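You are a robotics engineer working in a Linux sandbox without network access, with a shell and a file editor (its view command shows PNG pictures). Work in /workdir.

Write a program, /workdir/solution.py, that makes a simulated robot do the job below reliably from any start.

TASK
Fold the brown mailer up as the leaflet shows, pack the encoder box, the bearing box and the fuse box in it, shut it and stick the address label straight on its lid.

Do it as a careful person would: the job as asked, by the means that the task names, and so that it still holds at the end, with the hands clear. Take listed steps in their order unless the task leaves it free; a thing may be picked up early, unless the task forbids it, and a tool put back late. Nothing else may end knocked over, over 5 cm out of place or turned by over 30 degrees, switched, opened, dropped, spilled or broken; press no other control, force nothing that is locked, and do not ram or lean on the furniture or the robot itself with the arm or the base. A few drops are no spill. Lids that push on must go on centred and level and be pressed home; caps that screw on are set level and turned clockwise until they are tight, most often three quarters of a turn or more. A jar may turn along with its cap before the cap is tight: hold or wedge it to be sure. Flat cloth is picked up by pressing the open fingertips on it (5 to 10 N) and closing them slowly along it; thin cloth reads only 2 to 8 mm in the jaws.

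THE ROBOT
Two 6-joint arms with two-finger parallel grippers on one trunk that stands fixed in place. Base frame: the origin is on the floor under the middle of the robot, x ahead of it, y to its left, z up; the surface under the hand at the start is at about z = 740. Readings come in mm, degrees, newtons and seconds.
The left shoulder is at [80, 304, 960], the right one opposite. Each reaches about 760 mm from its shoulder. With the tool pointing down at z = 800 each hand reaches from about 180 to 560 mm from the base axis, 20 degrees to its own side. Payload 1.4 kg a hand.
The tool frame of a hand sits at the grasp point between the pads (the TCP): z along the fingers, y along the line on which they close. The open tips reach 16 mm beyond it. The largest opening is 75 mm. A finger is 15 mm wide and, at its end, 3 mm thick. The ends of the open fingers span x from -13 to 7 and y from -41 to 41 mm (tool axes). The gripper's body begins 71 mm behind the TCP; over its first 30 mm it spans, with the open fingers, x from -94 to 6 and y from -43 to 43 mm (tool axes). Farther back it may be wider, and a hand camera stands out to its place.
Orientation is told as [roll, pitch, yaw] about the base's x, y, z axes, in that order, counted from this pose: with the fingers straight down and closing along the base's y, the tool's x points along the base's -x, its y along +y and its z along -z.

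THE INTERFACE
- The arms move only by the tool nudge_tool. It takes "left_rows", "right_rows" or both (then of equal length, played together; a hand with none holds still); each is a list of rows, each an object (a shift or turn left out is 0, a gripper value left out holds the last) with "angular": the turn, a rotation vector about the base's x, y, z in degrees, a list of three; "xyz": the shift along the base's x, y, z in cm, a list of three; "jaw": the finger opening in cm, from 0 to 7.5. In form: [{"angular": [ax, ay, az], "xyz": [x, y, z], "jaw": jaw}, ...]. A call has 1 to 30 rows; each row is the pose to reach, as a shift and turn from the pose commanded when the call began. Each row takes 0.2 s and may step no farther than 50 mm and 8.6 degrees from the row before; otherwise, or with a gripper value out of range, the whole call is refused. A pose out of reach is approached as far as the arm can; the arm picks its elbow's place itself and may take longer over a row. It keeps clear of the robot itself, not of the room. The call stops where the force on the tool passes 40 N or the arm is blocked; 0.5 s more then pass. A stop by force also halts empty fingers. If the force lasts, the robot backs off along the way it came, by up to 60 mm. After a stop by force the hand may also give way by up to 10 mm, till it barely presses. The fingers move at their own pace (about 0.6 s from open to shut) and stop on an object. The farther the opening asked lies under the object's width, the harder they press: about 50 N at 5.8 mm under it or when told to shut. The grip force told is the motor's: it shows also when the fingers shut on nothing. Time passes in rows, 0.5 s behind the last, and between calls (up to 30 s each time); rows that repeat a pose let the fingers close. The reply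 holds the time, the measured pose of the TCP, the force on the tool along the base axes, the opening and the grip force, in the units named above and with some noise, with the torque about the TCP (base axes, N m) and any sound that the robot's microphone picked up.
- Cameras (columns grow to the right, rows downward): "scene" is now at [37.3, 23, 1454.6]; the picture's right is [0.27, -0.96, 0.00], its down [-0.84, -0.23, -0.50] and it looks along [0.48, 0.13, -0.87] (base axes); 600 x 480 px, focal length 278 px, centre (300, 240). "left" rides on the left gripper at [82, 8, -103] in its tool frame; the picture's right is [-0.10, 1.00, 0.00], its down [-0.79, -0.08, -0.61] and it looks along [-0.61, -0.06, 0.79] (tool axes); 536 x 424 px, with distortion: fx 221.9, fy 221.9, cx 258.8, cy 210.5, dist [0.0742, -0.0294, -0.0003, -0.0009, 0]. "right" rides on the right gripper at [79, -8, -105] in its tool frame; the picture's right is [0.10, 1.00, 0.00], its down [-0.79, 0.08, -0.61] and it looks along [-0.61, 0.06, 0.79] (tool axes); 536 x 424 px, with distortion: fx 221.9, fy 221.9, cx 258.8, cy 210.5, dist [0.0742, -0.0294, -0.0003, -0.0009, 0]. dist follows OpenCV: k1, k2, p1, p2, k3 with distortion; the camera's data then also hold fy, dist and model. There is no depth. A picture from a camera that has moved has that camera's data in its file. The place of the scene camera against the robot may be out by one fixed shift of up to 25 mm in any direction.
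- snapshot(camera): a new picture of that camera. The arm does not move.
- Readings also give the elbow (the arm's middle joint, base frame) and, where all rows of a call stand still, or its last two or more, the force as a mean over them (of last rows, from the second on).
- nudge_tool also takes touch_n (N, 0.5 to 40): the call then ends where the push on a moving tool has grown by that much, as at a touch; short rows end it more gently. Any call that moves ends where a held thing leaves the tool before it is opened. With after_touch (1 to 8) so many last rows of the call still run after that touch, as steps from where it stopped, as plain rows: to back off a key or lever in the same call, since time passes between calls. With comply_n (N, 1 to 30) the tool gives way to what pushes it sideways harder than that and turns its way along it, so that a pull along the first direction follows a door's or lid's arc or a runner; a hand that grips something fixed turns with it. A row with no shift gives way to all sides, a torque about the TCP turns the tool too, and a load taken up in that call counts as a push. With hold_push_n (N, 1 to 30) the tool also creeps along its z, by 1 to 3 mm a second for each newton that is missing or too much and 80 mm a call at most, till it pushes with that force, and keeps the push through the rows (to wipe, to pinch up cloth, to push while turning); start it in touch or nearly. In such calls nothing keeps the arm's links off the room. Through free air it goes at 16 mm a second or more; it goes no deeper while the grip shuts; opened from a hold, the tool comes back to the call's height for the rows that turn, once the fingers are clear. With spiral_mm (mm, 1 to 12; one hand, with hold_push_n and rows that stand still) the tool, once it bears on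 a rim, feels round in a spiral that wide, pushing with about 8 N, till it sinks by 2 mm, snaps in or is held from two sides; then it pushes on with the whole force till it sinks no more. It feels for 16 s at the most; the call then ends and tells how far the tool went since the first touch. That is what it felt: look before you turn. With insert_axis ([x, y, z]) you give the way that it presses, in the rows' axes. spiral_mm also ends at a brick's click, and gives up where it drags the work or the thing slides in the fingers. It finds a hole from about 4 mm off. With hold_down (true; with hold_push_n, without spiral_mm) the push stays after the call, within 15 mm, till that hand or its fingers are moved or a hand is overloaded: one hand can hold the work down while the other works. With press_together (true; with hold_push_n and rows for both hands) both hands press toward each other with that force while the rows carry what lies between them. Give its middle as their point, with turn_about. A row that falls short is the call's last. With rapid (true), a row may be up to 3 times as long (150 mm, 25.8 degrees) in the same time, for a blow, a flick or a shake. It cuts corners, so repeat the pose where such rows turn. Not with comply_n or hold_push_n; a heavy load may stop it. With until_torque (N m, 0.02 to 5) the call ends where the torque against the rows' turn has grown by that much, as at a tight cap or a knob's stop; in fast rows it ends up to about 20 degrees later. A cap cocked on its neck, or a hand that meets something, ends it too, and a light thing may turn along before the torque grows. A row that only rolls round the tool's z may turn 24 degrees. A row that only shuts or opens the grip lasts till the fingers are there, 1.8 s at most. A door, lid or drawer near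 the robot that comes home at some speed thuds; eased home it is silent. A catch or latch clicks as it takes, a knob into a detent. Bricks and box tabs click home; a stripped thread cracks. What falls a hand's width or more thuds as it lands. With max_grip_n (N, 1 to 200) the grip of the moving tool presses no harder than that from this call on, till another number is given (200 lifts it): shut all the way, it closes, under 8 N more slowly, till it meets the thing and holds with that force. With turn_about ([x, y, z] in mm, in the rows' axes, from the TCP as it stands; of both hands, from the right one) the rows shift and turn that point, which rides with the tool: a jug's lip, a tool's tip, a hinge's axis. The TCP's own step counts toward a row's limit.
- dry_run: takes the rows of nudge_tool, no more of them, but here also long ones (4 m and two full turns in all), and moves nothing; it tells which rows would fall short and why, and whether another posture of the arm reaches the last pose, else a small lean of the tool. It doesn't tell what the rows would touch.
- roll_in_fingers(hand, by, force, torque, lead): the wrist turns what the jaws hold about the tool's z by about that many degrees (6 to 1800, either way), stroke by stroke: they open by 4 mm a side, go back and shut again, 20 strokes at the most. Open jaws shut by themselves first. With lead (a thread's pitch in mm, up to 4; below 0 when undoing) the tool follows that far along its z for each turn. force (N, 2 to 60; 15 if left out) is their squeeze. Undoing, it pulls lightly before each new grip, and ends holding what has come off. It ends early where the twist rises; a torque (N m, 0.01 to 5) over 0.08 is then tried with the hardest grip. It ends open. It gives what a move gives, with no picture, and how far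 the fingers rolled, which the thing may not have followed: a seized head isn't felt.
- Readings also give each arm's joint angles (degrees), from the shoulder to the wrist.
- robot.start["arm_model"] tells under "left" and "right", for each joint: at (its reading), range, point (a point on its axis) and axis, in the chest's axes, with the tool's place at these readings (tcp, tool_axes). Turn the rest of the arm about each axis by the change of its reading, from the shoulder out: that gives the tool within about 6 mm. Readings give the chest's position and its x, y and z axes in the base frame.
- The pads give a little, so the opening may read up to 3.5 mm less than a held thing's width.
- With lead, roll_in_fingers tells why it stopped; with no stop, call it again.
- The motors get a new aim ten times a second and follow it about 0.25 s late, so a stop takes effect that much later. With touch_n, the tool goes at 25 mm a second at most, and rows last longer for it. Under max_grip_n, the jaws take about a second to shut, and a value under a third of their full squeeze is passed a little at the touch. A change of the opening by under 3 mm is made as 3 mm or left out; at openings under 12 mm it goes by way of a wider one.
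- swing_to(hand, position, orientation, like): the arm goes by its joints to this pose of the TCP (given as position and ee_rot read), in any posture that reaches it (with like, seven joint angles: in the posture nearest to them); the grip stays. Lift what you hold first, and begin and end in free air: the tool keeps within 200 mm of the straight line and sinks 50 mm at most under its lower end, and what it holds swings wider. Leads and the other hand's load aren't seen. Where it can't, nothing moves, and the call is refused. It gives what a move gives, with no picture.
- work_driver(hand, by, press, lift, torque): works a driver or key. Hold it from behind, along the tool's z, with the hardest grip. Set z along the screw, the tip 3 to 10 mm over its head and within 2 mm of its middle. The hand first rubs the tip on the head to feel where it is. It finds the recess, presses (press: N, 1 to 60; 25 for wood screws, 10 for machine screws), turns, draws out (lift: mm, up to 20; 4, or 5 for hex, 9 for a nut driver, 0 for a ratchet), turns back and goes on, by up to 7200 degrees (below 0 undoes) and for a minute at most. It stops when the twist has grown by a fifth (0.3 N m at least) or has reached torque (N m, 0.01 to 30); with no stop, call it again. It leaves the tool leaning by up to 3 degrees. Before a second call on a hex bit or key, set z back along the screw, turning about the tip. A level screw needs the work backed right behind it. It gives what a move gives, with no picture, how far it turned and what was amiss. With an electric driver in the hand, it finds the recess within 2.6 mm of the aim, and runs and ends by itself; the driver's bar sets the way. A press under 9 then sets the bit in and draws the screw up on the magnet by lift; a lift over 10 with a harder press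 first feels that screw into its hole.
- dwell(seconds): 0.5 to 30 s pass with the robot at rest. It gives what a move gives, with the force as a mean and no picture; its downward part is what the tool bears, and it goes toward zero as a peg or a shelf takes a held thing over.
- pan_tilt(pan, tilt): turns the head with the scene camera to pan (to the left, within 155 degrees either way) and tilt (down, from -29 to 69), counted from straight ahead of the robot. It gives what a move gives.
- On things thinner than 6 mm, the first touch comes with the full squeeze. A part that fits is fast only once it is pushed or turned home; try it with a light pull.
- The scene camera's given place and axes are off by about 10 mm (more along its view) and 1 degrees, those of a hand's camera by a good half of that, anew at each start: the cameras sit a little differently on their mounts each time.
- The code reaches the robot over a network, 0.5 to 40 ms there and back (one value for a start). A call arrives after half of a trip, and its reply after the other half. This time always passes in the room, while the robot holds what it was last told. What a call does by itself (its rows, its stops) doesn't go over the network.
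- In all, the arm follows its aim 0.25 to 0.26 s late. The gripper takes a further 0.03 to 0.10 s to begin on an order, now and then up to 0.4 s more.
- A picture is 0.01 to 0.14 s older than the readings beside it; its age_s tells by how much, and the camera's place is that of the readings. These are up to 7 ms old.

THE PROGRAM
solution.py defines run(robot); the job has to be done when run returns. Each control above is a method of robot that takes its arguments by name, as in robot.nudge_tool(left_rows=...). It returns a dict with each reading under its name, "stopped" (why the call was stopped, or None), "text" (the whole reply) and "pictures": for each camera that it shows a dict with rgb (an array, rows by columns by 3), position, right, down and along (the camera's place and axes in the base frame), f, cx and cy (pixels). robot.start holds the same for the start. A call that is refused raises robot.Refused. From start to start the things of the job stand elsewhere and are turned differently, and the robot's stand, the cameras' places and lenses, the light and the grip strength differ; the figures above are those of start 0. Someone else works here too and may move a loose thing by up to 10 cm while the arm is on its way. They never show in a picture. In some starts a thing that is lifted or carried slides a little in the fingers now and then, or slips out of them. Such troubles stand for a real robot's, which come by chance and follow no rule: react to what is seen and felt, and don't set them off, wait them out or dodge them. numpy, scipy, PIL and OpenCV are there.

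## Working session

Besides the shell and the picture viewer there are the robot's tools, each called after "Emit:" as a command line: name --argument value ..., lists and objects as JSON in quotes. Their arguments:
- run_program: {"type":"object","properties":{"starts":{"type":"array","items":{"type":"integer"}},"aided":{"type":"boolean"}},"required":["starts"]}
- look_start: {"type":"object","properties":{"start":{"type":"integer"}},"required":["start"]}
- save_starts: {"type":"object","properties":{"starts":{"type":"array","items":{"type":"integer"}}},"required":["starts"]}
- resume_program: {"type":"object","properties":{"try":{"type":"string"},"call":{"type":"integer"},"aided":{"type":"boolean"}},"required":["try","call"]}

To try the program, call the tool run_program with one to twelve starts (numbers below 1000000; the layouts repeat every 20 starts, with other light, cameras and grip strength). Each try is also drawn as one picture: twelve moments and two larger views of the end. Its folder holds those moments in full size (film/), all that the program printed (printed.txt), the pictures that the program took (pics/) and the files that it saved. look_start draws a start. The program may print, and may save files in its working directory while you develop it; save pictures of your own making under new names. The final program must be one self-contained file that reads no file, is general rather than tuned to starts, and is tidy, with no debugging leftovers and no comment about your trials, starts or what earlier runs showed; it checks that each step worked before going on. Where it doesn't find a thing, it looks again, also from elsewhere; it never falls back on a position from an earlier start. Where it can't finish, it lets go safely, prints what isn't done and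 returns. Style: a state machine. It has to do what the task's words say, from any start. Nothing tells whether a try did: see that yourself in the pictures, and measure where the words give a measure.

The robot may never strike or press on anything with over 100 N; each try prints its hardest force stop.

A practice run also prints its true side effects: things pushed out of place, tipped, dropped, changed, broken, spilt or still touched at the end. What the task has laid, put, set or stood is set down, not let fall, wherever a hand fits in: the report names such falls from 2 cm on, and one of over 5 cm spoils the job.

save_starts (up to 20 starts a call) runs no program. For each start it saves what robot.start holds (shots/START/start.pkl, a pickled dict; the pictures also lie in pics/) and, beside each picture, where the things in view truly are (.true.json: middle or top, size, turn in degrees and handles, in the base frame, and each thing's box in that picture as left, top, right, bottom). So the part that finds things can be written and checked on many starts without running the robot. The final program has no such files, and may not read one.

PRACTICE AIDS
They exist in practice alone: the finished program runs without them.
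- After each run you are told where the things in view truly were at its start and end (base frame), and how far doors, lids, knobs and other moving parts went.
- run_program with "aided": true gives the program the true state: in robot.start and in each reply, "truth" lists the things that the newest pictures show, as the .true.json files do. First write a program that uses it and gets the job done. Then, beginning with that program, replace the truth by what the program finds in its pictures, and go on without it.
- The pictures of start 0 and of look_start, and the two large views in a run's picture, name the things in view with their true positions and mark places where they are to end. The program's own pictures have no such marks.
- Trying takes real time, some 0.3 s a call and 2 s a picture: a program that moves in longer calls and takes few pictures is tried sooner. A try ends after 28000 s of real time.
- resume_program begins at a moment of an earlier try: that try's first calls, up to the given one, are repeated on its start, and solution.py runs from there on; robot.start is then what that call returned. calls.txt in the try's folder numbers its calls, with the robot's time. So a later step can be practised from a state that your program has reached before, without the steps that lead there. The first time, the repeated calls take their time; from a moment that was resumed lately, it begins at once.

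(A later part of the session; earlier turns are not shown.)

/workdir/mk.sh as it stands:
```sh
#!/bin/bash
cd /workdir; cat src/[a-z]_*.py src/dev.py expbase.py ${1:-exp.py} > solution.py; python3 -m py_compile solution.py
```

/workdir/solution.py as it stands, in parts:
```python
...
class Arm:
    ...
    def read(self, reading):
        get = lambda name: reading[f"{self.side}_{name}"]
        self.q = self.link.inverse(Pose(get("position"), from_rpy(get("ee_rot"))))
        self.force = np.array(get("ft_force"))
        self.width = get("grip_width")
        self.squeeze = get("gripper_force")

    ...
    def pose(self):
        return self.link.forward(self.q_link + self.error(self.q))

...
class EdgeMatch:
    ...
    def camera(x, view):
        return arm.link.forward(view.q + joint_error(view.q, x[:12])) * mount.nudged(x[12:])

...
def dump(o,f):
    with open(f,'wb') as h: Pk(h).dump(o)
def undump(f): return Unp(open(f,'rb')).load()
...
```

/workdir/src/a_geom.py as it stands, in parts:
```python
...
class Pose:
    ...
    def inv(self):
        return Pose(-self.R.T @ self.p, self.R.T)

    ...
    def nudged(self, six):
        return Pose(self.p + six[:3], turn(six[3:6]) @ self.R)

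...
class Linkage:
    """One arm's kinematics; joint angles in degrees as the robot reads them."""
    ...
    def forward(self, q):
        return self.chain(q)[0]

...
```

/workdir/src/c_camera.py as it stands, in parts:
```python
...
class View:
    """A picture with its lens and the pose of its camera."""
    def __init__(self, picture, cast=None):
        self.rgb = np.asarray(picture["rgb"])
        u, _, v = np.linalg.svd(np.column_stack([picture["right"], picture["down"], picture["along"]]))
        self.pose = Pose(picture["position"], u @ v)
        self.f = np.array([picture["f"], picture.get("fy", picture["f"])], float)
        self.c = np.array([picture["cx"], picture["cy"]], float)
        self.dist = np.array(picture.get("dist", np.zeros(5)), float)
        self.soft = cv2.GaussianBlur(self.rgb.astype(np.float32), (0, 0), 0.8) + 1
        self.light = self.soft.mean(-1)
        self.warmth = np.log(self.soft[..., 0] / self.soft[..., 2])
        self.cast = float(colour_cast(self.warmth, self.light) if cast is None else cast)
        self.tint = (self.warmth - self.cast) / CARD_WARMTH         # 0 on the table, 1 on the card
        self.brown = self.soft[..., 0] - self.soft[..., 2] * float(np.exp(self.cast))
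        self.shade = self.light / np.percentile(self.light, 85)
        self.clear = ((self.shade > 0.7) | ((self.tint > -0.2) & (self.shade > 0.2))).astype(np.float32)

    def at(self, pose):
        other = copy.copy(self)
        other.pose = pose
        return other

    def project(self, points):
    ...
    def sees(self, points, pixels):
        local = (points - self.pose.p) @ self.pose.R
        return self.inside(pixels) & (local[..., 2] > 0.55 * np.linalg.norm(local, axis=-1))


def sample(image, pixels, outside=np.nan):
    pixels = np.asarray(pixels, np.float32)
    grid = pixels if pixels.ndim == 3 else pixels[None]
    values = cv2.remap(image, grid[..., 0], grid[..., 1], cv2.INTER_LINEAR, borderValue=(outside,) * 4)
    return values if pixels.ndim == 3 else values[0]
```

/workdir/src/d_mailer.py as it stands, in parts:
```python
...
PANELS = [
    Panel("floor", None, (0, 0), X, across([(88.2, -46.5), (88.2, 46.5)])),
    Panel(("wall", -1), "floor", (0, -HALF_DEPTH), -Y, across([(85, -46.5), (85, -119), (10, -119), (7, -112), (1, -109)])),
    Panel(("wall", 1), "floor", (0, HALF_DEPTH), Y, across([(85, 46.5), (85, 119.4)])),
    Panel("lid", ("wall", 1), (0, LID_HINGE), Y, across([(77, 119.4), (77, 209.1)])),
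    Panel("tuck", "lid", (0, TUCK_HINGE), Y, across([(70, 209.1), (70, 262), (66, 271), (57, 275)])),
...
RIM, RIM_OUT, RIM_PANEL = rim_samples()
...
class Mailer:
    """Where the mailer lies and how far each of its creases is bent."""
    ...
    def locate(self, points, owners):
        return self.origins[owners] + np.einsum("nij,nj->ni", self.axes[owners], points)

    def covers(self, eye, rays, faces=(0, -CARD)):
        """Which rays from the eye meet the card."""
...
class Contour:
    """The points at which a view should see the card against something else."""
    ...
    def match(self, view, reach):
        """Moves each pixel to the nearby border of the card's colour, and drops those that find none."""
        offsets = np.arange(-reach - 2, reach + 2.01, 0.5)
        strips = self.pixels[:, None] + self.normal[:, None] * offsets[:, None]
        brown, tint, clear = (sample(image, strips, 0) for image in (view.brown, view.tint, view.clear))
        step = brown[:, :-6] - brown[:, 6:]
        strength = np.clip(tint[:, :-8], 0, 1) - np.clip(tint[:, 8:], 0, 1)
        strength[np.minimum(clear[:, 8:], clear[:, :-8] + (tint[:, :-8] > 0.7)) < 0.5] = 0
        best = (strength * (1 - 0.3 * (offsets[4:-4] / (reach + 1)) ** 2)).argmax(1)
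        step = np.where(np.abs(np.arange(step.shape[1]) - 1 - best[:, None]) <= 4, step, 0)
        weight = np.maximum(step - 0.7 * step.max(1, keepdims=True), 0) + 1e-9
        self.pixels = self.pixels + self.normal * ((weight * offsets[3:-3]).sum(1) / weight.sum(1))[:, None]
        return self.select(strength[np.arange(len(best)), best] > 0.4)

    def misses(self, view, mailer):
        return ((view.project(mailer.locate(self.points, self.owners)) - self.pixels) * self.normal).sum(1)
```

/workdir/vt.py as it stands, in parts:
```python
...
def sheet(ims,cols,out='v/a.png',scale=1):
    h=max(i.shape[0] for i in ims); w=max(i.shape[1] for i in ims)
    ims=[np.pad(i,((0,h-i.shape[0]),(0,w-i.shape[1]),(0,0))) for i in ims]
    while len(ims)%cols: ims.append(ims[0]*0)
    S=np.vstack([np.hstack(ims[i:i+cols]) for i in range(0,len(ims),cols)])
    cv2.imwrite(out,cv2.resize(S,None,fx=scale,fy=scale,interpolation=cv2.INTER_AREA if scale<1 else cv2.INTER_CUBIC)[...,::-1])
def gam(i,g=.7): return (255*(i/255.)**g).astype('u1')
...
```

```bash
cd /workdir && python3 - <<'E'
s=open('src/a_geom.py').read()
s+='''

def hand_parts(width):
    """The hand as convex clouds of points in its tool's axes: two fingers, body, wrist and camera."""
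    block = lambda xs, ys, zs: np.array([(x, y, z) for x in xs for y in ys for z in zs], float)
    finger = np.vstack([block((-9, 7), (0, 3), (16,)), block((-32, 7), (0, 6), (-14,)), block((-75, 7), (0, 25), (-53, -70))])
    return [(finger + Y * width / 2) * [1, s, 1] for s in (-1, 1)] + [
        block((-94, -44, 8), (-55, 0, 55), (-60, -101)), block((-80, -8), (-36, 36), (-101, -200)),
        block((60, 110), (-30, 30), (-90, -135))]
'''
open('src/a_geom.py','w').write(s)
s=open('src/c_camera.py').read()
s=s.replace('''        self.clear = ((self.shade > 0.7) | ((self.tint > -0.2) & (self.shade > 0.2))).astype(np.float32)
''','''        self.open = np.ones_like(self.light)
''')
s=s.replace('''    def at(self''','''    def hide(self, cloud, margin):
        """Marks the part of the picture that a convex thing covers."""
        ahead = (cloud - self.pose.p) @ self.pose.R[:, 2] > 5
        if ahead.sum() >= 3:
            hull = cv2.convexHull(np.clip(self.project(cloud[ahead]), -3000, 3000).astype(np.int32))
            cv2.fillConvexPoly(self.open, hull, 0)
            cv2.polylines(self.open, [hull], True, 0, 2 * margin)

    def at(self''')
open('src/c_camera.py','w').write(s)
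s=open('src/d_mailer.py').read()
s=s.replace('''        brown, tint, clear = (sample(image, strips, 0) for image in (view.brown, view.tint, view.clear))''','''        brown, tint, shade, free = (sample(image, strips, 0) for image in (view.brown, view.tint, view.shade, view.open))''')
s=s.replace('''        strength[np.minimum(clear[:, 8:], clear[:, :-8] + (tint[:, :-8] > 0.7)) < 0.5] = 0
''','''        strength[(np.minimum(free[:, 8:], free[:, :-8]) < 1) | (shade[:, 8:] < 0.3)] = 0
''')
open('src/d_mailer.py','w').write(s)
E
./mk.sh; cat > cal5.py <<'E'
from vt import *
import solution as S
np.set_printoptions(precision=2)
D=undump('cal3.pkl'); acc=[[] for _ in RIM]; ims=[]
for s,(data,M) in D.items():
    m=Mailer([*M.p[:2],M.yaw])
    for d in data:
        v=View(d['pic']); mount=Linkage(d['side']).forward(d['q']).inv()*d['rep']
        for part in hand_parts(75)[:3]: v.hide((d['rep']*mount.inv())(part),7)
        cam=d['cam']
        for reach in (6,4,3):
            c=Contour(v.at(cam),m).match(v,reach)
            r=least_squares(lambda x:np.r_[c.misses(v.at(cam.nudged(x)),m)*c.weight,x[:3]/20,x[3:]/10],np.zeros(6),loss='cauchy',f_scale=reach/4); cam=cam.nudged(r.x)
        w=v.at(cam); e=c.misses(w,m); P=m.locate(c.points,c.owners)
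        k=((w.project(m.locate(c.points+RIM_OUT[c.index],c.owners))-w.project(P))*c.normal).sum(1)
        for i,ee,kk,pt in zip(c.index,e,k,c.points):
            if kk>.7: acc[i].append((-ee/kk,pt[2]))
        d['cam']=cam; d['pts'],d['nrm'],d['px']=c.points,c.normal,c.pixels; d['n']=int((np.abs(e)<1).sum()); d['rms']=np.median(np.abs(e))
        im=gam(v.rgb).copy(); im[v.open<1,2]=160
        for q in c.pixels: cv2.circle(im,tuple(q.astype(int)),1,(0,255,0),-1)
        ims.append(im[::-1,::-1])
    print('med px',np.median([d['rms'] for d in data]),np.median([d['n'] for d in data]))
dump(D,'cal3.pkl'); sheet(ims[2:68:22],3,scale=.8)
seg={}
for i,a in enumerate(acc):
    if len(a)>3: seg.setdefault((RIM_PANEL[i],tuple(RIM_OUT[i,:2].round(2))),[]).append((RIM[i,:2],np.array(a)))
for (p,o),L in seg.items():
    A=np.vstack([a for _,a in L]); top=A[A[:,1]==0,0]; bot=A[A[:,1]<0,0]
    if len(A)>25: print(PANELS[p].name,L[0][0].round(),L[-1][0].round(),'ends',np.median(L[0][1][:,0]).round(1),np.median(L[-1][1][:,0]).round(1),'top %.1f bot %.1f'%(np.median(top) if len(top) else np.nan,np.median(bot) if len(bot) else np.nan))
E
python3 cal5.py
```

```text
med px 0.4109430291773888 145.0
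med px 0.3412210828113424 160.5
('wall', -1) [ -83. -119.] [  83. -119.] ends -0.0 0.1 top 0.1 bot 0.1
('wall', -1) [  -8. -116.] [  -8. -116.] ends -1.5 -1.5 top -1.5 bot -1.8
('wall', -1) [  -4. -110.] [  -4. -110.] ends -1.1 -1.1 top -1.0 bot -1.2
('wall', -1) [   4. -110.] [   4. -110.] ends -1.1 -1.1 top -1.1 bot -1.2
('wall', -1) [   8. -116.] [   8. -116.] ends -1.5 -1.5 top -1.5 bot -1.4
lid [ 77. 121.] [ 77. 207.] ends 0.5 0.3 top 0.4 bot 0.4
lid [ 75. 209.] [-75. 209.] ends 0.7 0.6 top 0.7 bot 1.1
lid [-77. 207.] [-77. 121.] ends -0.3 1.1 top 0.1 bot -0.6
tuck [ 70. 211.] [ 70. 260.] ends 2.0 0.7 top 2.0 bot 1.5
tuck [ 69. 264.] [ 67. 269.] ends -0.1 -0.7 top -0.3 bot -0.3
tuck [ 55. 275.] [-55. 275.] ends -0.8 -0.6 top 0.1 bot 1.3
tuck [-59. 274.] [-64. 272.] ends -0.0 -0.7 top -0.3 bot 0.9
tuck [-67. 269.] [-69. 264.] ends -0.8 -0.1 top -0.2 bot -0.2
tuck [-70. 260.] [-70. 211.] ends 0.1 1.6 top 1.4 bot 0.7
('outer', -1) [-127.   46.] [-159.   46.] ends 1.6 1.5 top 1.6 bot 1.4
('outer', -1) [-161.   44.] [-161.  -44.] ends 0.8 0.5 top 0.3 bot 0.9
('outer', -1) [-159.  -46.] [-127.  -46.] ends 1.2 1.2 top 1.4 bot 1.0
('top', -1) [-165.   44.] [-165.   44.] ends 0.2 0.2 top -0.1 bot 0.4
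('top', -1) [-165.  -44.] [-165.  -44.] ends -0.2 -0.2 top -0.2 bot 0.1
('inner', -1) [-170.   44.] [-237.   42.] ends 0.0 -0.5 top -0.1 bot -0.3
('inner', -1) [-240.   39.] [-240.  -39.] ends -0.1 -0.2 top -0.1 bot -0.0
('inner', -1) [-237.  -42.] [-170.  -44.] ends -0.5 -0.2 top -0.2 bot -0.5
('ear', -1, -1) [-126.  -52.] [-126. -101.] ends -1.6 0.1 top 0.2 bot 0.1
('ear', -1, -1) [-125. -104.] [-110. -115.] ends -1.4 -2.5 top -2.1 bot -1.8
('ear', -1, -1) [-106. -116.] [ -87. -116.] ends -2.0 0.5 top -0.1 bot -0.1
('ear', -1, 1) [-87. 116.] [-106.  116.] ends 0.8 -1.9 top 0.2 bot 0.2
('ear', -1, 1) [-110.  115.] [-125.  104.] ends -2.5 -1.1 top -1.7 bot -1.8
('ear', -1, 1) [-126.  101.] [-126.   52.] ends 0.1 -1.7 top 0.2 bot 0.1
('wing', -1) [-79. 202.] [-83. 202.] ends -0.8 -1.7 top -1.2 bot -0.1
('wing', -1) [-88. 202.] [-98. 200.] ends -2.3 -3.1 top -2.9 bot -2.1
('wing', -1) [-102.  199.] [-118.  194.] ends -3.2 -3.3 top -3.5 bot -3.1
('wing', -1) [-122.  192.] [-138.  185.] ends -3.4 -2.8 top -3.3 bot -2.4
('wing', -1) [-140.  182.] [-141.  177.] ends -1.7 -0.5 top -0.8 bot -0.6
('wing', -1) [-141.  173.] [-140.  165.] ends -0.5 0.1 top -0.2 bot -0.2
('wing', -1) [-139.  161.] [-134.  155.] ends 1.2 0.3 top 0.8 bot 0.6
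('wing', -1) [-131.  151.] [-122.  142.] ends 0.2 -0.3 top -0.1 bot -0.1
('wing', -1) [-118.  139.] [-107.  131.] ends -0.3 -0.3 top -0.2 bot -0.3
('wing', -1) [-103.  129.] [-92. 125.] ends -0.5 -0.5 top -0.2 bot -0.4
('wing', -1) [-88. 124.] [-84. 123.] ends -0.4 -0.5 top -0.4 bot -0.4
('outer', 1) [127. -46.] [159. -46.] ends 1.2 1.3 top 1.4 bot 1.1
('outer', 1) [161. -44.] [161.  44.] ends 0.6 0.8 top 0.6 bot 0.8
('outer', 1) [159.  46.] [127.  46.] ends 1.6 1.4 top 1.7 bot 1.4
('top', 1) [165. -44.] [165. -44.] ends -0.2 -0.2 top -0.2 bot -0.2
('top', 1) [165.  44.] [165.  44.] ends 0.0 0.0 top 0.1 bot -0.0
('inner', 1) [170. -44.] [237. -42.] ends -0.2 -0.3 top -0.1 bot -0.4
('inner', 1) [240. -39.] [240.  39.] ends -0.1 -0.2 top -0.2 bot 0.0
('inner', 1) [237.  42.] [170.  44.] ends -0.5 0.0 top -0.1 bot -0.3
('ear', 1, -1) [  87. -116.] [ 106. -116.] ends 0.6 -2.1 top 0.0 bot -0.2
('ear', 1, -1) [ 110. -115.] [ 125. -104.] ends -2.5 -1.2 top -1.9 bot -1.9
('ear', 1, -1) [ 126. -101.] [126. -52.] ends 0.0 -1.4 top 0.1 bot 0.1
('ear', 1, 1) [126.  52.] [126. 101.] ends -1.7 0.2 top 0.3 bot 0.1
('ear', 1, 1) [125. 104.] [110. 115.] ends -1.0 -2.3 top -1.7 bot -1.5
('ear', 1, 1) [106. 116.] [ 87. 116.] ends -1.9 1.0 top 0.1 bot 0.2
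('wing', 1) [ 84. 123.] [ 88. 124.] ends -0.5 -0.4 top -0.4 bot -0.6
('wing', 1) [ 92. 125.] [103. 129.] ends -0.5 -0.5 top -0.3 bot -0.4
('wing', 1) [107. 131.] [118. 139.] ends -0.3 -0.4 top -0.2 bot -0.4
('wing', 1) [122. 142.] [131. 151.] ends -0.4 0.1 top -0.0 bot -0.1
('wing', 1) [134. 155.] [139. 161.] ends 0.2 1.1 top 0.8 bot 0.6
('wing', 1) [140. 165.] [141. 173.] ends 0.2 -0.4 top -0.0 bot -0.2
('wing', 1) [141. 177.] [140. 182.] ends -0.5 -1.8 top -0.6 bot -0.9
('wing', 1) [138. 185.] [122. 192.] ends -2.7 -3.6 top -3.4 bot -2.4
('wing', 1) [118. 194.] [102. 199.] ends -3.8 -3.6 top -3.9 bot -2.5
('wing', 1) [ 98. 200.] [ 88. 202.] ends -3.3 -1.9 top -2.7 bot -1.9
('wing', 1) [ 83. 202.] [ 79. 202.] ends -0.9 -0.3 top -0.7 bot -0.4
```

View /workdir/v/a.png

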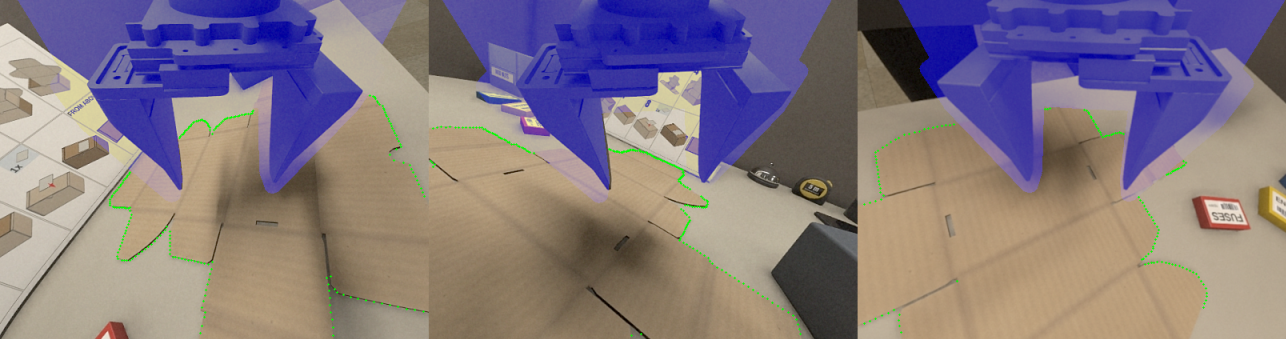

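```bash
cd /workdir && cat > t1.py <<'E'
from vt import *
D=undump('cal3.pkl')
def mosaic(u0,u1,v0,v1,k):
    U,V=np.meshgrid(np.arange(u0,u1,1/k),np.arange(v1,v0,-1/k)); acc=np.zeros(U.shape+(3,)); W=np.zeros(U.shape)
    for s,(data,M) in D.items():
        for d in data:
            if d['n']<120: continue
            v=View(d['pic']); mount=Linkage(d['side']).forward(d['q']).inv()*d['rep']
            for part in hand_parts(75)[:3]: v.hide((d['rep']*mount.inv())(part),16)
            v=v.at(d['cam'])
            for sx in(1,-1):
                P=M(np.stack([U*sx,V,0*U],-1)); px=v.project(P); r=v.pose.p-P; dist=np.linalg.norm(r,axis=-1)
                w=(r[...,2]/dist)**8*(200/dist)**5*v.sees(P,px)*sample(v.open,px,0)
                im=sample(v.rgb.astype('f4'),px,0); im=im/np.percentile(v.light,85)*170*[np.exp(-v.cast/2),1,np.exp(v.cast/2)]
                acc+=im*w[...,None]; W+=w
    im=np.clip((acc/W[...,None]-40)*1.5,0,255).astype('u1')
    for u in range(int(np.ceil(u0/10))*10,u1,10):
        for vv in range(int(np.ceil(v0/10))*10,v1,10): cv2.circle(im,(int((u-u0)*k),int((v1-vv)*k)),1,(0,0,255),-1)
        cv2.putText(im,str(u),(int((u-u0)*k)-12,12),0,.4,(0,0,255))
    for vv in range(int(np.ceil(v0/10))*10,v1,10): cv2.putText(im,str(vv),(0,int((v1-vv)*k)+4),0,.4,(0,0,255))
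    return im
sheet([mosaic(65,150,35,135,7),mosaic(45,150,115,283,4.2),mosaic(140,250,-55,55,4.5)],3)
E
python3 t1.py
```

```text
(no output)
```

View /workdir/v/a.png

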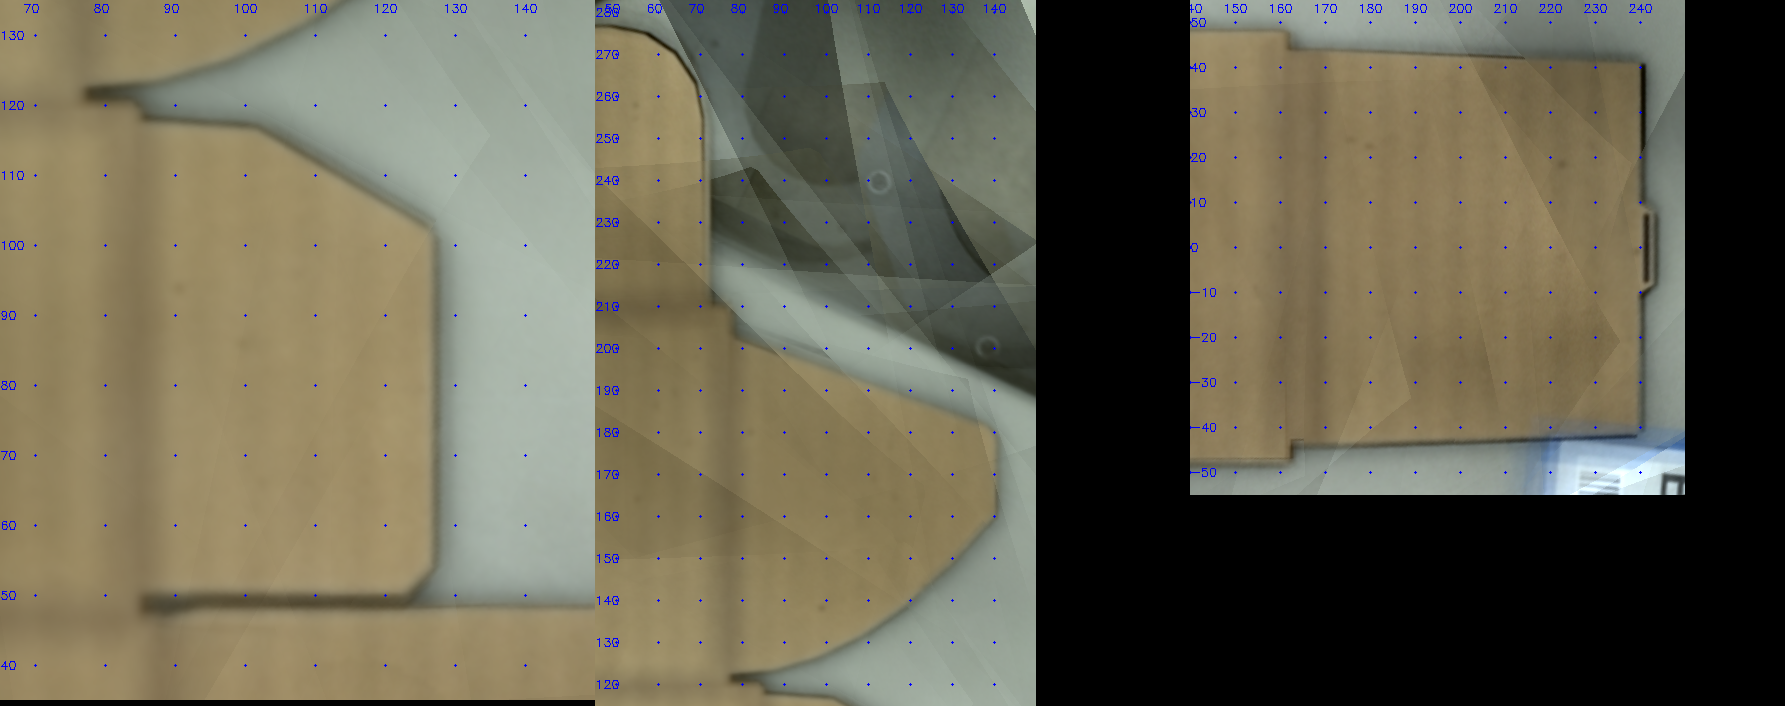

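```bash
cd /workdir && ls && cat mk.sh && wc -l src/*.py expbase.py vt.py && cat src/a_geom.py src/b_motion.py
```

```text
__pycache__
cal1.pkl
cal1.py
cal2.py
cal3.pkl
cal3.py
cal4.py
cal5.py
cam.py
exp.py
expbase.py
fit0.py
kin.py
lib0.py
mk.sh
old
pics
runs
shots
solution.py
src
start0
t1.py
t2.py
v
vt.py
#!/bin/bash
cd /workdir; cat src/[a-z]_*.py src/dev.py expbase.py ${1:-exp.py} > solution.py; python3 -m py_compile solution.py
  164 src/a_geom.py
  158 src/b_motion.py
   82 src/c_camera.py
  161 src/d_mailer.py
  131 src/d_old.py
   44 src/dev.py
   84 expbase.py
   27 vt.py
  851 total
import copy

import cv2
import numpy as np
from scipy.optimize import least_squares
from scipy.spatial.transform import Rotation

X, Y, Z = np.eye(3)
SIDES = ("left", "right")


# ------------------------------------------------------------------ geometry

def unit(v):
    v = np.asarray(v, float)
    return v / np.linalg.norm(v, axis=-1, keepdims=True)


def turn(rotvec):
    """Matrix of a rotation vector in degrees."""
    return cv2.Rodrigues(np.radians(np.asarray(rotvec, float)))[0]


def rotvec(R):
    return Rotation.from_matrix(R).as_rotvec(degrees=True)


def wrap(deg, period=360.0):
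    return (deg + period / 2) % period - period / 2


def cosd(deg):
    return np.cos(np.radians(deg))


def sind(deg):
    return np.sin(np.radians(deg))


class Pose:
    """A rigid frame: origin p (mm) and axes R (columns)."""

    def __init__(self, p=(0, 0, 0), R=np.eye(3)):
        self.p = np.array(p, float)
        self.R = np.array(R, float)

    def __mul__(self, other):
        return Pose(self.p + self.R @ other.p, self.R @ other.R)

    def __call__(self, points):
        return np.asarray(points, float) @ self.R.T + self.p

    def inv(self):
        return Pose(-self.R.T @ self.p, self.R.T)

    def shifted(self, shift):
        return Pose(self.p + shift, self.R)

    def nudged(self, six):
        return Pose(self.p + six[:3], turn(six[3:6]) @ self.R)

    def minus(self, other):
        return np.r_[self.p - other.p, rotvec(self.R @ other.R.T)]

    def toward(self, other, share):
        return self.nudged(other.minus(self) * share)

    @property
    def yaw(self):
        return np.degrees(np.arctan2(self.R[1, 0], self.R[0, 0]))


def flat_pose(x, y, z, yaw):
    return Pose((x, y, z), turn(Z * yaw))


FINGERS_DOWN = np.diag([-1.0, 1.0, -1.0])


def from_rpy(rpy):
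    return Rotation.from_euler("xyz", rpy, degrees=True).as_matrix() @ FINGERS_DOWN


def tool_axes(along, camera_side):
    """Tool axes with the fingers along one direction and the camera toward another."""
    z = unit(along)
    y = unit(np.cross(z, camera_side))
    return np.column_stack([np.cross(y, z), y, z])


# ---------------------------------------------------------------- kinematics

JOINT_MIN = np.array([-148, -88, 15, -88, 2, -118.0])
JOINT_MAX = np.array([173, 118, 175, 88, 178, 118.0])
UPPER_ARM, FOREARM, WRIST = 264.0, np.array([245.0, 0, 60]), 74.0
WRIST_TO_TCP = np.array([44.0, 0, 166.3])
TOOL_AT_ZERO = np.array([[0, 0, 1], [0, 1, 0], [-1, 0, 0.0]])


class Linkage:
    """One arm's kinematics; joint angles in degrees as the robot reads them."""

    def __init__(self, side):
        self.sign = 1 if side == "right" else -1
        self.root = np.array([60.0, -300.0 * self.sign, 960.0])

    def chain(self, q):
        """The tool's pose, and a point and the axis of each joint."""
        s = self.sign
        R1 = turn(Z * s * q[0])
        R2 = R1 @ turn(Y * q[1])
        R3 = R2 @ turn(Y * (q[2] - 90))
        R4 = R3 @ turn(Y * q[3])
        R5 = R4 @ turn(Z * s * (90 - q[4]))
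        R = R5 @ turn(X * s * q[5]) @ TOOL_AT_ZERO
        shoulder = self.root + 20 * R1[:, 0]
        elbow = shoulder + UPPER_ARM * R2[:, 2]
        bend = elbow + R3 @ FOREARM
        wrist = bend + WRIST * R4[:, 0]
        points = np.array([self.root, shoulder, elbow, bend, wrist, wrist])
        axes = np.array([s * Z, R1[:, 1], R1[:, 1], R1[:, 1], -s * R4[:, 2], s * R5[:, 0]])
        return Pose(wrist + R @ WRIST_TO_TCP, R), points, axes

    def forward(self, q):
        return self.chain(q)[0]

    def inverse(self, pose):
        """Joint angles for a pose; beyond reach the elbow's angle comes out under its limit."""
        d = pose.p - pose.R @ WRIST_TO_TCP - self.root
        azimuth = np.degrees(np.arctan2(d[1], d[0]))
        R = turn(-Z * azimuth) @ pose.R
        swing = np.degrees(np.arcsin(np.clip(R[1, 2], -1, 1)))
        pitch = wrap(np.degrees(np.arctan2(-R[2, 2], R[0, 2])) - 90) + 90
        out = np.hypot(d[0], d[1]) - 20 - WRIST * cosd(pitch)
        up = d[2] + WRIST * sind(pitch)
        fore = np.linalg.norm(FOREARM)
        c = (out ** 2 + up ** 2 - UPPER_ARM ** 2 - fore ** 2) / (2 * UPPER_ARM * fore)
        bend = np.arccos(np.clip(c, -1, 1))
        q2 = np.degrees(np.arctan2(out, up) - np.arctan2(fore * np.sin(bend), UPPER_ARM + fore * np.cos(bend)))
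        q3 = np.degrees(bend + np.arctan2(FOREARM[2], FOREARM[0]))
        M = (turn(Y * pitch) @ turn(Z * swing)).T @ R
        roll = np.degrees(np.arctan2(M[1, 0], -M[2, 0]))
        s = self.sign
        return np.array([s * azimuth, q2, q3 - 100 * max(c - 1, 0), pitch - q2 - q3 + 90, 90 - s * swing, s * roll])

    def margin(self, pose):
        """Degrees left to the nearest joint limit; below zero the pose is out of reach."""
        q = self.inverse(pose)
        return min((q - JOINT_MIN).min(), (JOINT_MAX - q).min())

    def jacobian(self, q):
        """Metres of the TCP per radian of each joint."""
        pose, points, axes = self.chain(q)
        return np.cross(axes, (pose.p - points) / 1000).T



def hand_parts(width):
    """The hand as convex clouds of points in its tool's axes: two fingers, body, wrist and camera."""
    block = lambda xs, ys, zs: np.array([(x, y, z) for x in xs for y in ys for z in zs], float)
    finger = np.vstack([block((-9, 7), (0, 3), (16,)), block((-32, 7), (0, 6), (-14,)), block((-75, 7), (0, 25), (-53, -70))])
    return [(finger + Y * width / 2) * [1, s, 1] for s in (-1, 1)] + [
        block((-94, -44, 8), (-55, 0, 55), (-60, -101)), block((-80, -8), (-36, 36), (-101, -200)),
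        block((60, 110), (-30, 30), (-90, -135))]

# -------------------------------------------------------------------- motion

PLAY = np.array([0.47, 1.36, 1.1, 1.36, 1.13, 1.03])     # degrees by which friction holds each joint back
DROOP = np.array([0.0, 0.08, -0.35, 0.0, 0.0, 0.0])
STIFFNESS = np.array([80.0, 80, 80, 10, 10, 10])         # N m per radian
BACKLASH = np.array([0.27, 0.1, 0.08, 0.25, 0.27, 0.22])
MID_POSTURE = np.array([35.0, 60, 55, 50, 90, 0])
ROW_MM, ROW_DEG, MAX_ROWS = 48.0, 8.3, 30


def joint_error(q, terms):
    """Each joint's error as a constant and a slope over its travel."""
    return terms[:6] + terms[6:] * (q - MID_POSTURE) / 60


class Step:
    """One row of a hand's path: true pose, opening (mm) and the force (N) to press with."""

    def __init__(self, pose, jaw=None, push=None):
        self.pose, self.jaw, self.push = pose, jaw, push


class Arm:
    def __init__(self, side, reading):
        self.side = side
        self.link = Linkage(side)
        self.offset = np.zeros(12)
        self.mount = None
        self.read(reading)
        self.command = self.link.forward(self.q)
        self.lead = np.zeros(6)
        self.goal = self.pose
        self.jaw = self.width

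    def read(self, reading):
        get = lambda name: reading[f"{self.side}_{name}"]
        self.q = self.link.inverse(Pose(get("position"), from_rpy(get("ee_rot"))))
        self.force = np.array(get("ft_force"))
        self.width = get("grip_width")
        self.squeeze = get("gripper_force")

    def error(self, q):
        """True joint angles less the ones read."""
        return joint_error(q, self.offset)

    @property
    def pose(self):
        return self.link.forward(self.q_link + self.error(self.q))

    @property
    def q_link(self):
        """The joint readings less the gears' backlash on the side to which each motor pushes."""
        return self.q - BACKLASH * np.clip((self.link.inverse(self.command) - self.q) / PLAY, -1, 1)

    def joints_for(self, pose):
        q = self.link.inverse(pose)
        return q - self.error(q - self.error(q))

    def commands(self, steps):
        """Poses to command so that the joints, held back by friction, follow the steps."""
        q, poses = self.q.copy(), []
        for step in steps:
            wanted = self.joints_for(step.pose)
            moving = np.abs(wanted - q) > 0.2
            self.lead = np.where(moving, np.sign(wanted - q) * PLAY, 0.7 * self.lead)
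            q = np.where(moving, wanted, q)
            aim = wanted + self.lead * (1 + BACKLASH / PLAY) + DROOP
            if step.push is not None:
                aim = aim + np.degrees(self.link.jacobian(wanted).T @ step.push / STIFFNESS)
            poses.append(self.link.forward(np.clip(aim, JOINT_MIN + 0.5, JOINT_MAX - 0.5)))
        return poses


def line(start, end, mm=40.0, deg=7.0, jaw=None, push=None):
    """Steps along a straight line."""
    d = end.minus(start)
    n = int(max(1, np.ceil(np.linalg.norm(d[:3]) / mm), np.ceil(np.linalg.norm(d[3:]) / deg)))
    return [Step(start.nudged(d * (i + 1) / n), jaw, push) for i in range(n)]


class Rig:
    """Both arms, moved by true poses."""

    def __init__(self, robot):
        self.robot = robot
        self.arms = {side: Arm(side, robot.start) for side in SIDES}
        self.left, self.right = self.arms["left"], self.arms["right"]
        self.reply = robot.start

    def take(self, reply):
        self.reply = reply
        for arm in self.arms.values():
            arm.read(reply)

    def play(self, paths, settle=0, **options):
        """Runs {arm: steps} together, the shorter path waiting at its end, then rests for some rows."""
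        count = max(len(steps) for steps in paths.values()) + settle
        tracks = {}
        for arm, steps in paths.items():
            aims = list(zip(arm.commands(steps), (step.jaw for step in steps)))
            tracks[arm] = [(arm.command, None)] + aims + aims[-1:] * (count - len(steps))
            arm.goal = steps[-1].pose
        rows = []
        for i in range(count):
            gaps = [track[i + 1][0].minus(track[i][0]) for track in tracks.values()]
            parts = int(max(max(np.linalg.norm(g[:3]) / ROW_MM, np.linalg.norm(g[3:]) / ROW_DEG) for g in gaps)) + 1
            for k in range(1, parts + 1):
                rows.append({arm: (track[i][0].toward(track[i + 1][0], k / parts), track[i + 1][1])
                             for arm, track in tracks.items()})
        for first in range(0, len(rows), MAX_ROWS):
            if not self.send(rows[first:first + MAX_ROWS], options):
                return False
        return True

    def send(self, rows, options):
        arguments = dict(options)
        for arm in rows[0]:
            sent = arguments[f"{arm.side}_rows"] = []
            for row in rows:
                pose, jaw = row[arm]
                d = pose.minus(arm.command)
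                sent.append({"xyz": (d[:3] / 10).tolist(), "angular": d[3:].tolist()})
                if jaw is not None:
                    sent[-1]["jaw"] = jaw / 10
                    arm.jaw = jaw
        self.take(self.robot.nudge_tool(**arguments))
        whole = not self.reply["stopped"] and "short" not in self.reply["text"]
        for arm in rows[0]:
            arm.command = rows[-1][arm][0] if whole else arm.link.forward(arm.q)
            if not whole:
                arm.goal = arm.pose
        if not whole:
            print("call cut short:", self.reply["stopped"], [t for t in self.reply["text"].split("\n") if "short" in t])
        return whole

    def resync(self, arm):
        """After a stop the robot sets its own command: finds it again by rocking the joints in free air."""
        middle, misses = arm.link.inverse(arm.command), []
        for sway in (-2.5, 2.5):
            aim = middle + sway * np.array([0.5, -0.8, 1, -1, 1, 1])
            halfway = arm.command.toward(arm.link.forward(aim), 0.5)
            self.send([{arm: (pose, None)} for pose in [halfway] + [arm.link.forward(aim)] * 3], {})
            misses.append(arm.q + DROOP - aim)
        arm.command = arm.link.forward(aim + np.mean(misses, 0))
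        arm.goal = arm.pose

    def go(self, arm, pose, settle=0, **how):
        return self.play({arm: line(arm.goal, pose, **how)}, settle)

    def look(self, arm):
        """A picture from a hand's camera, placed by the calibration."""
        view = View(self.robot.snapshot(camera=arm.side)["pictures"][arm.side])
        if arm.mount is None:
            arm.mount = arm.link.forward(arm.q).inv() * view.pose
        view.arm, view.q = arm, arm.q_link
        return view.at(arm.pose * arm.mount)
```

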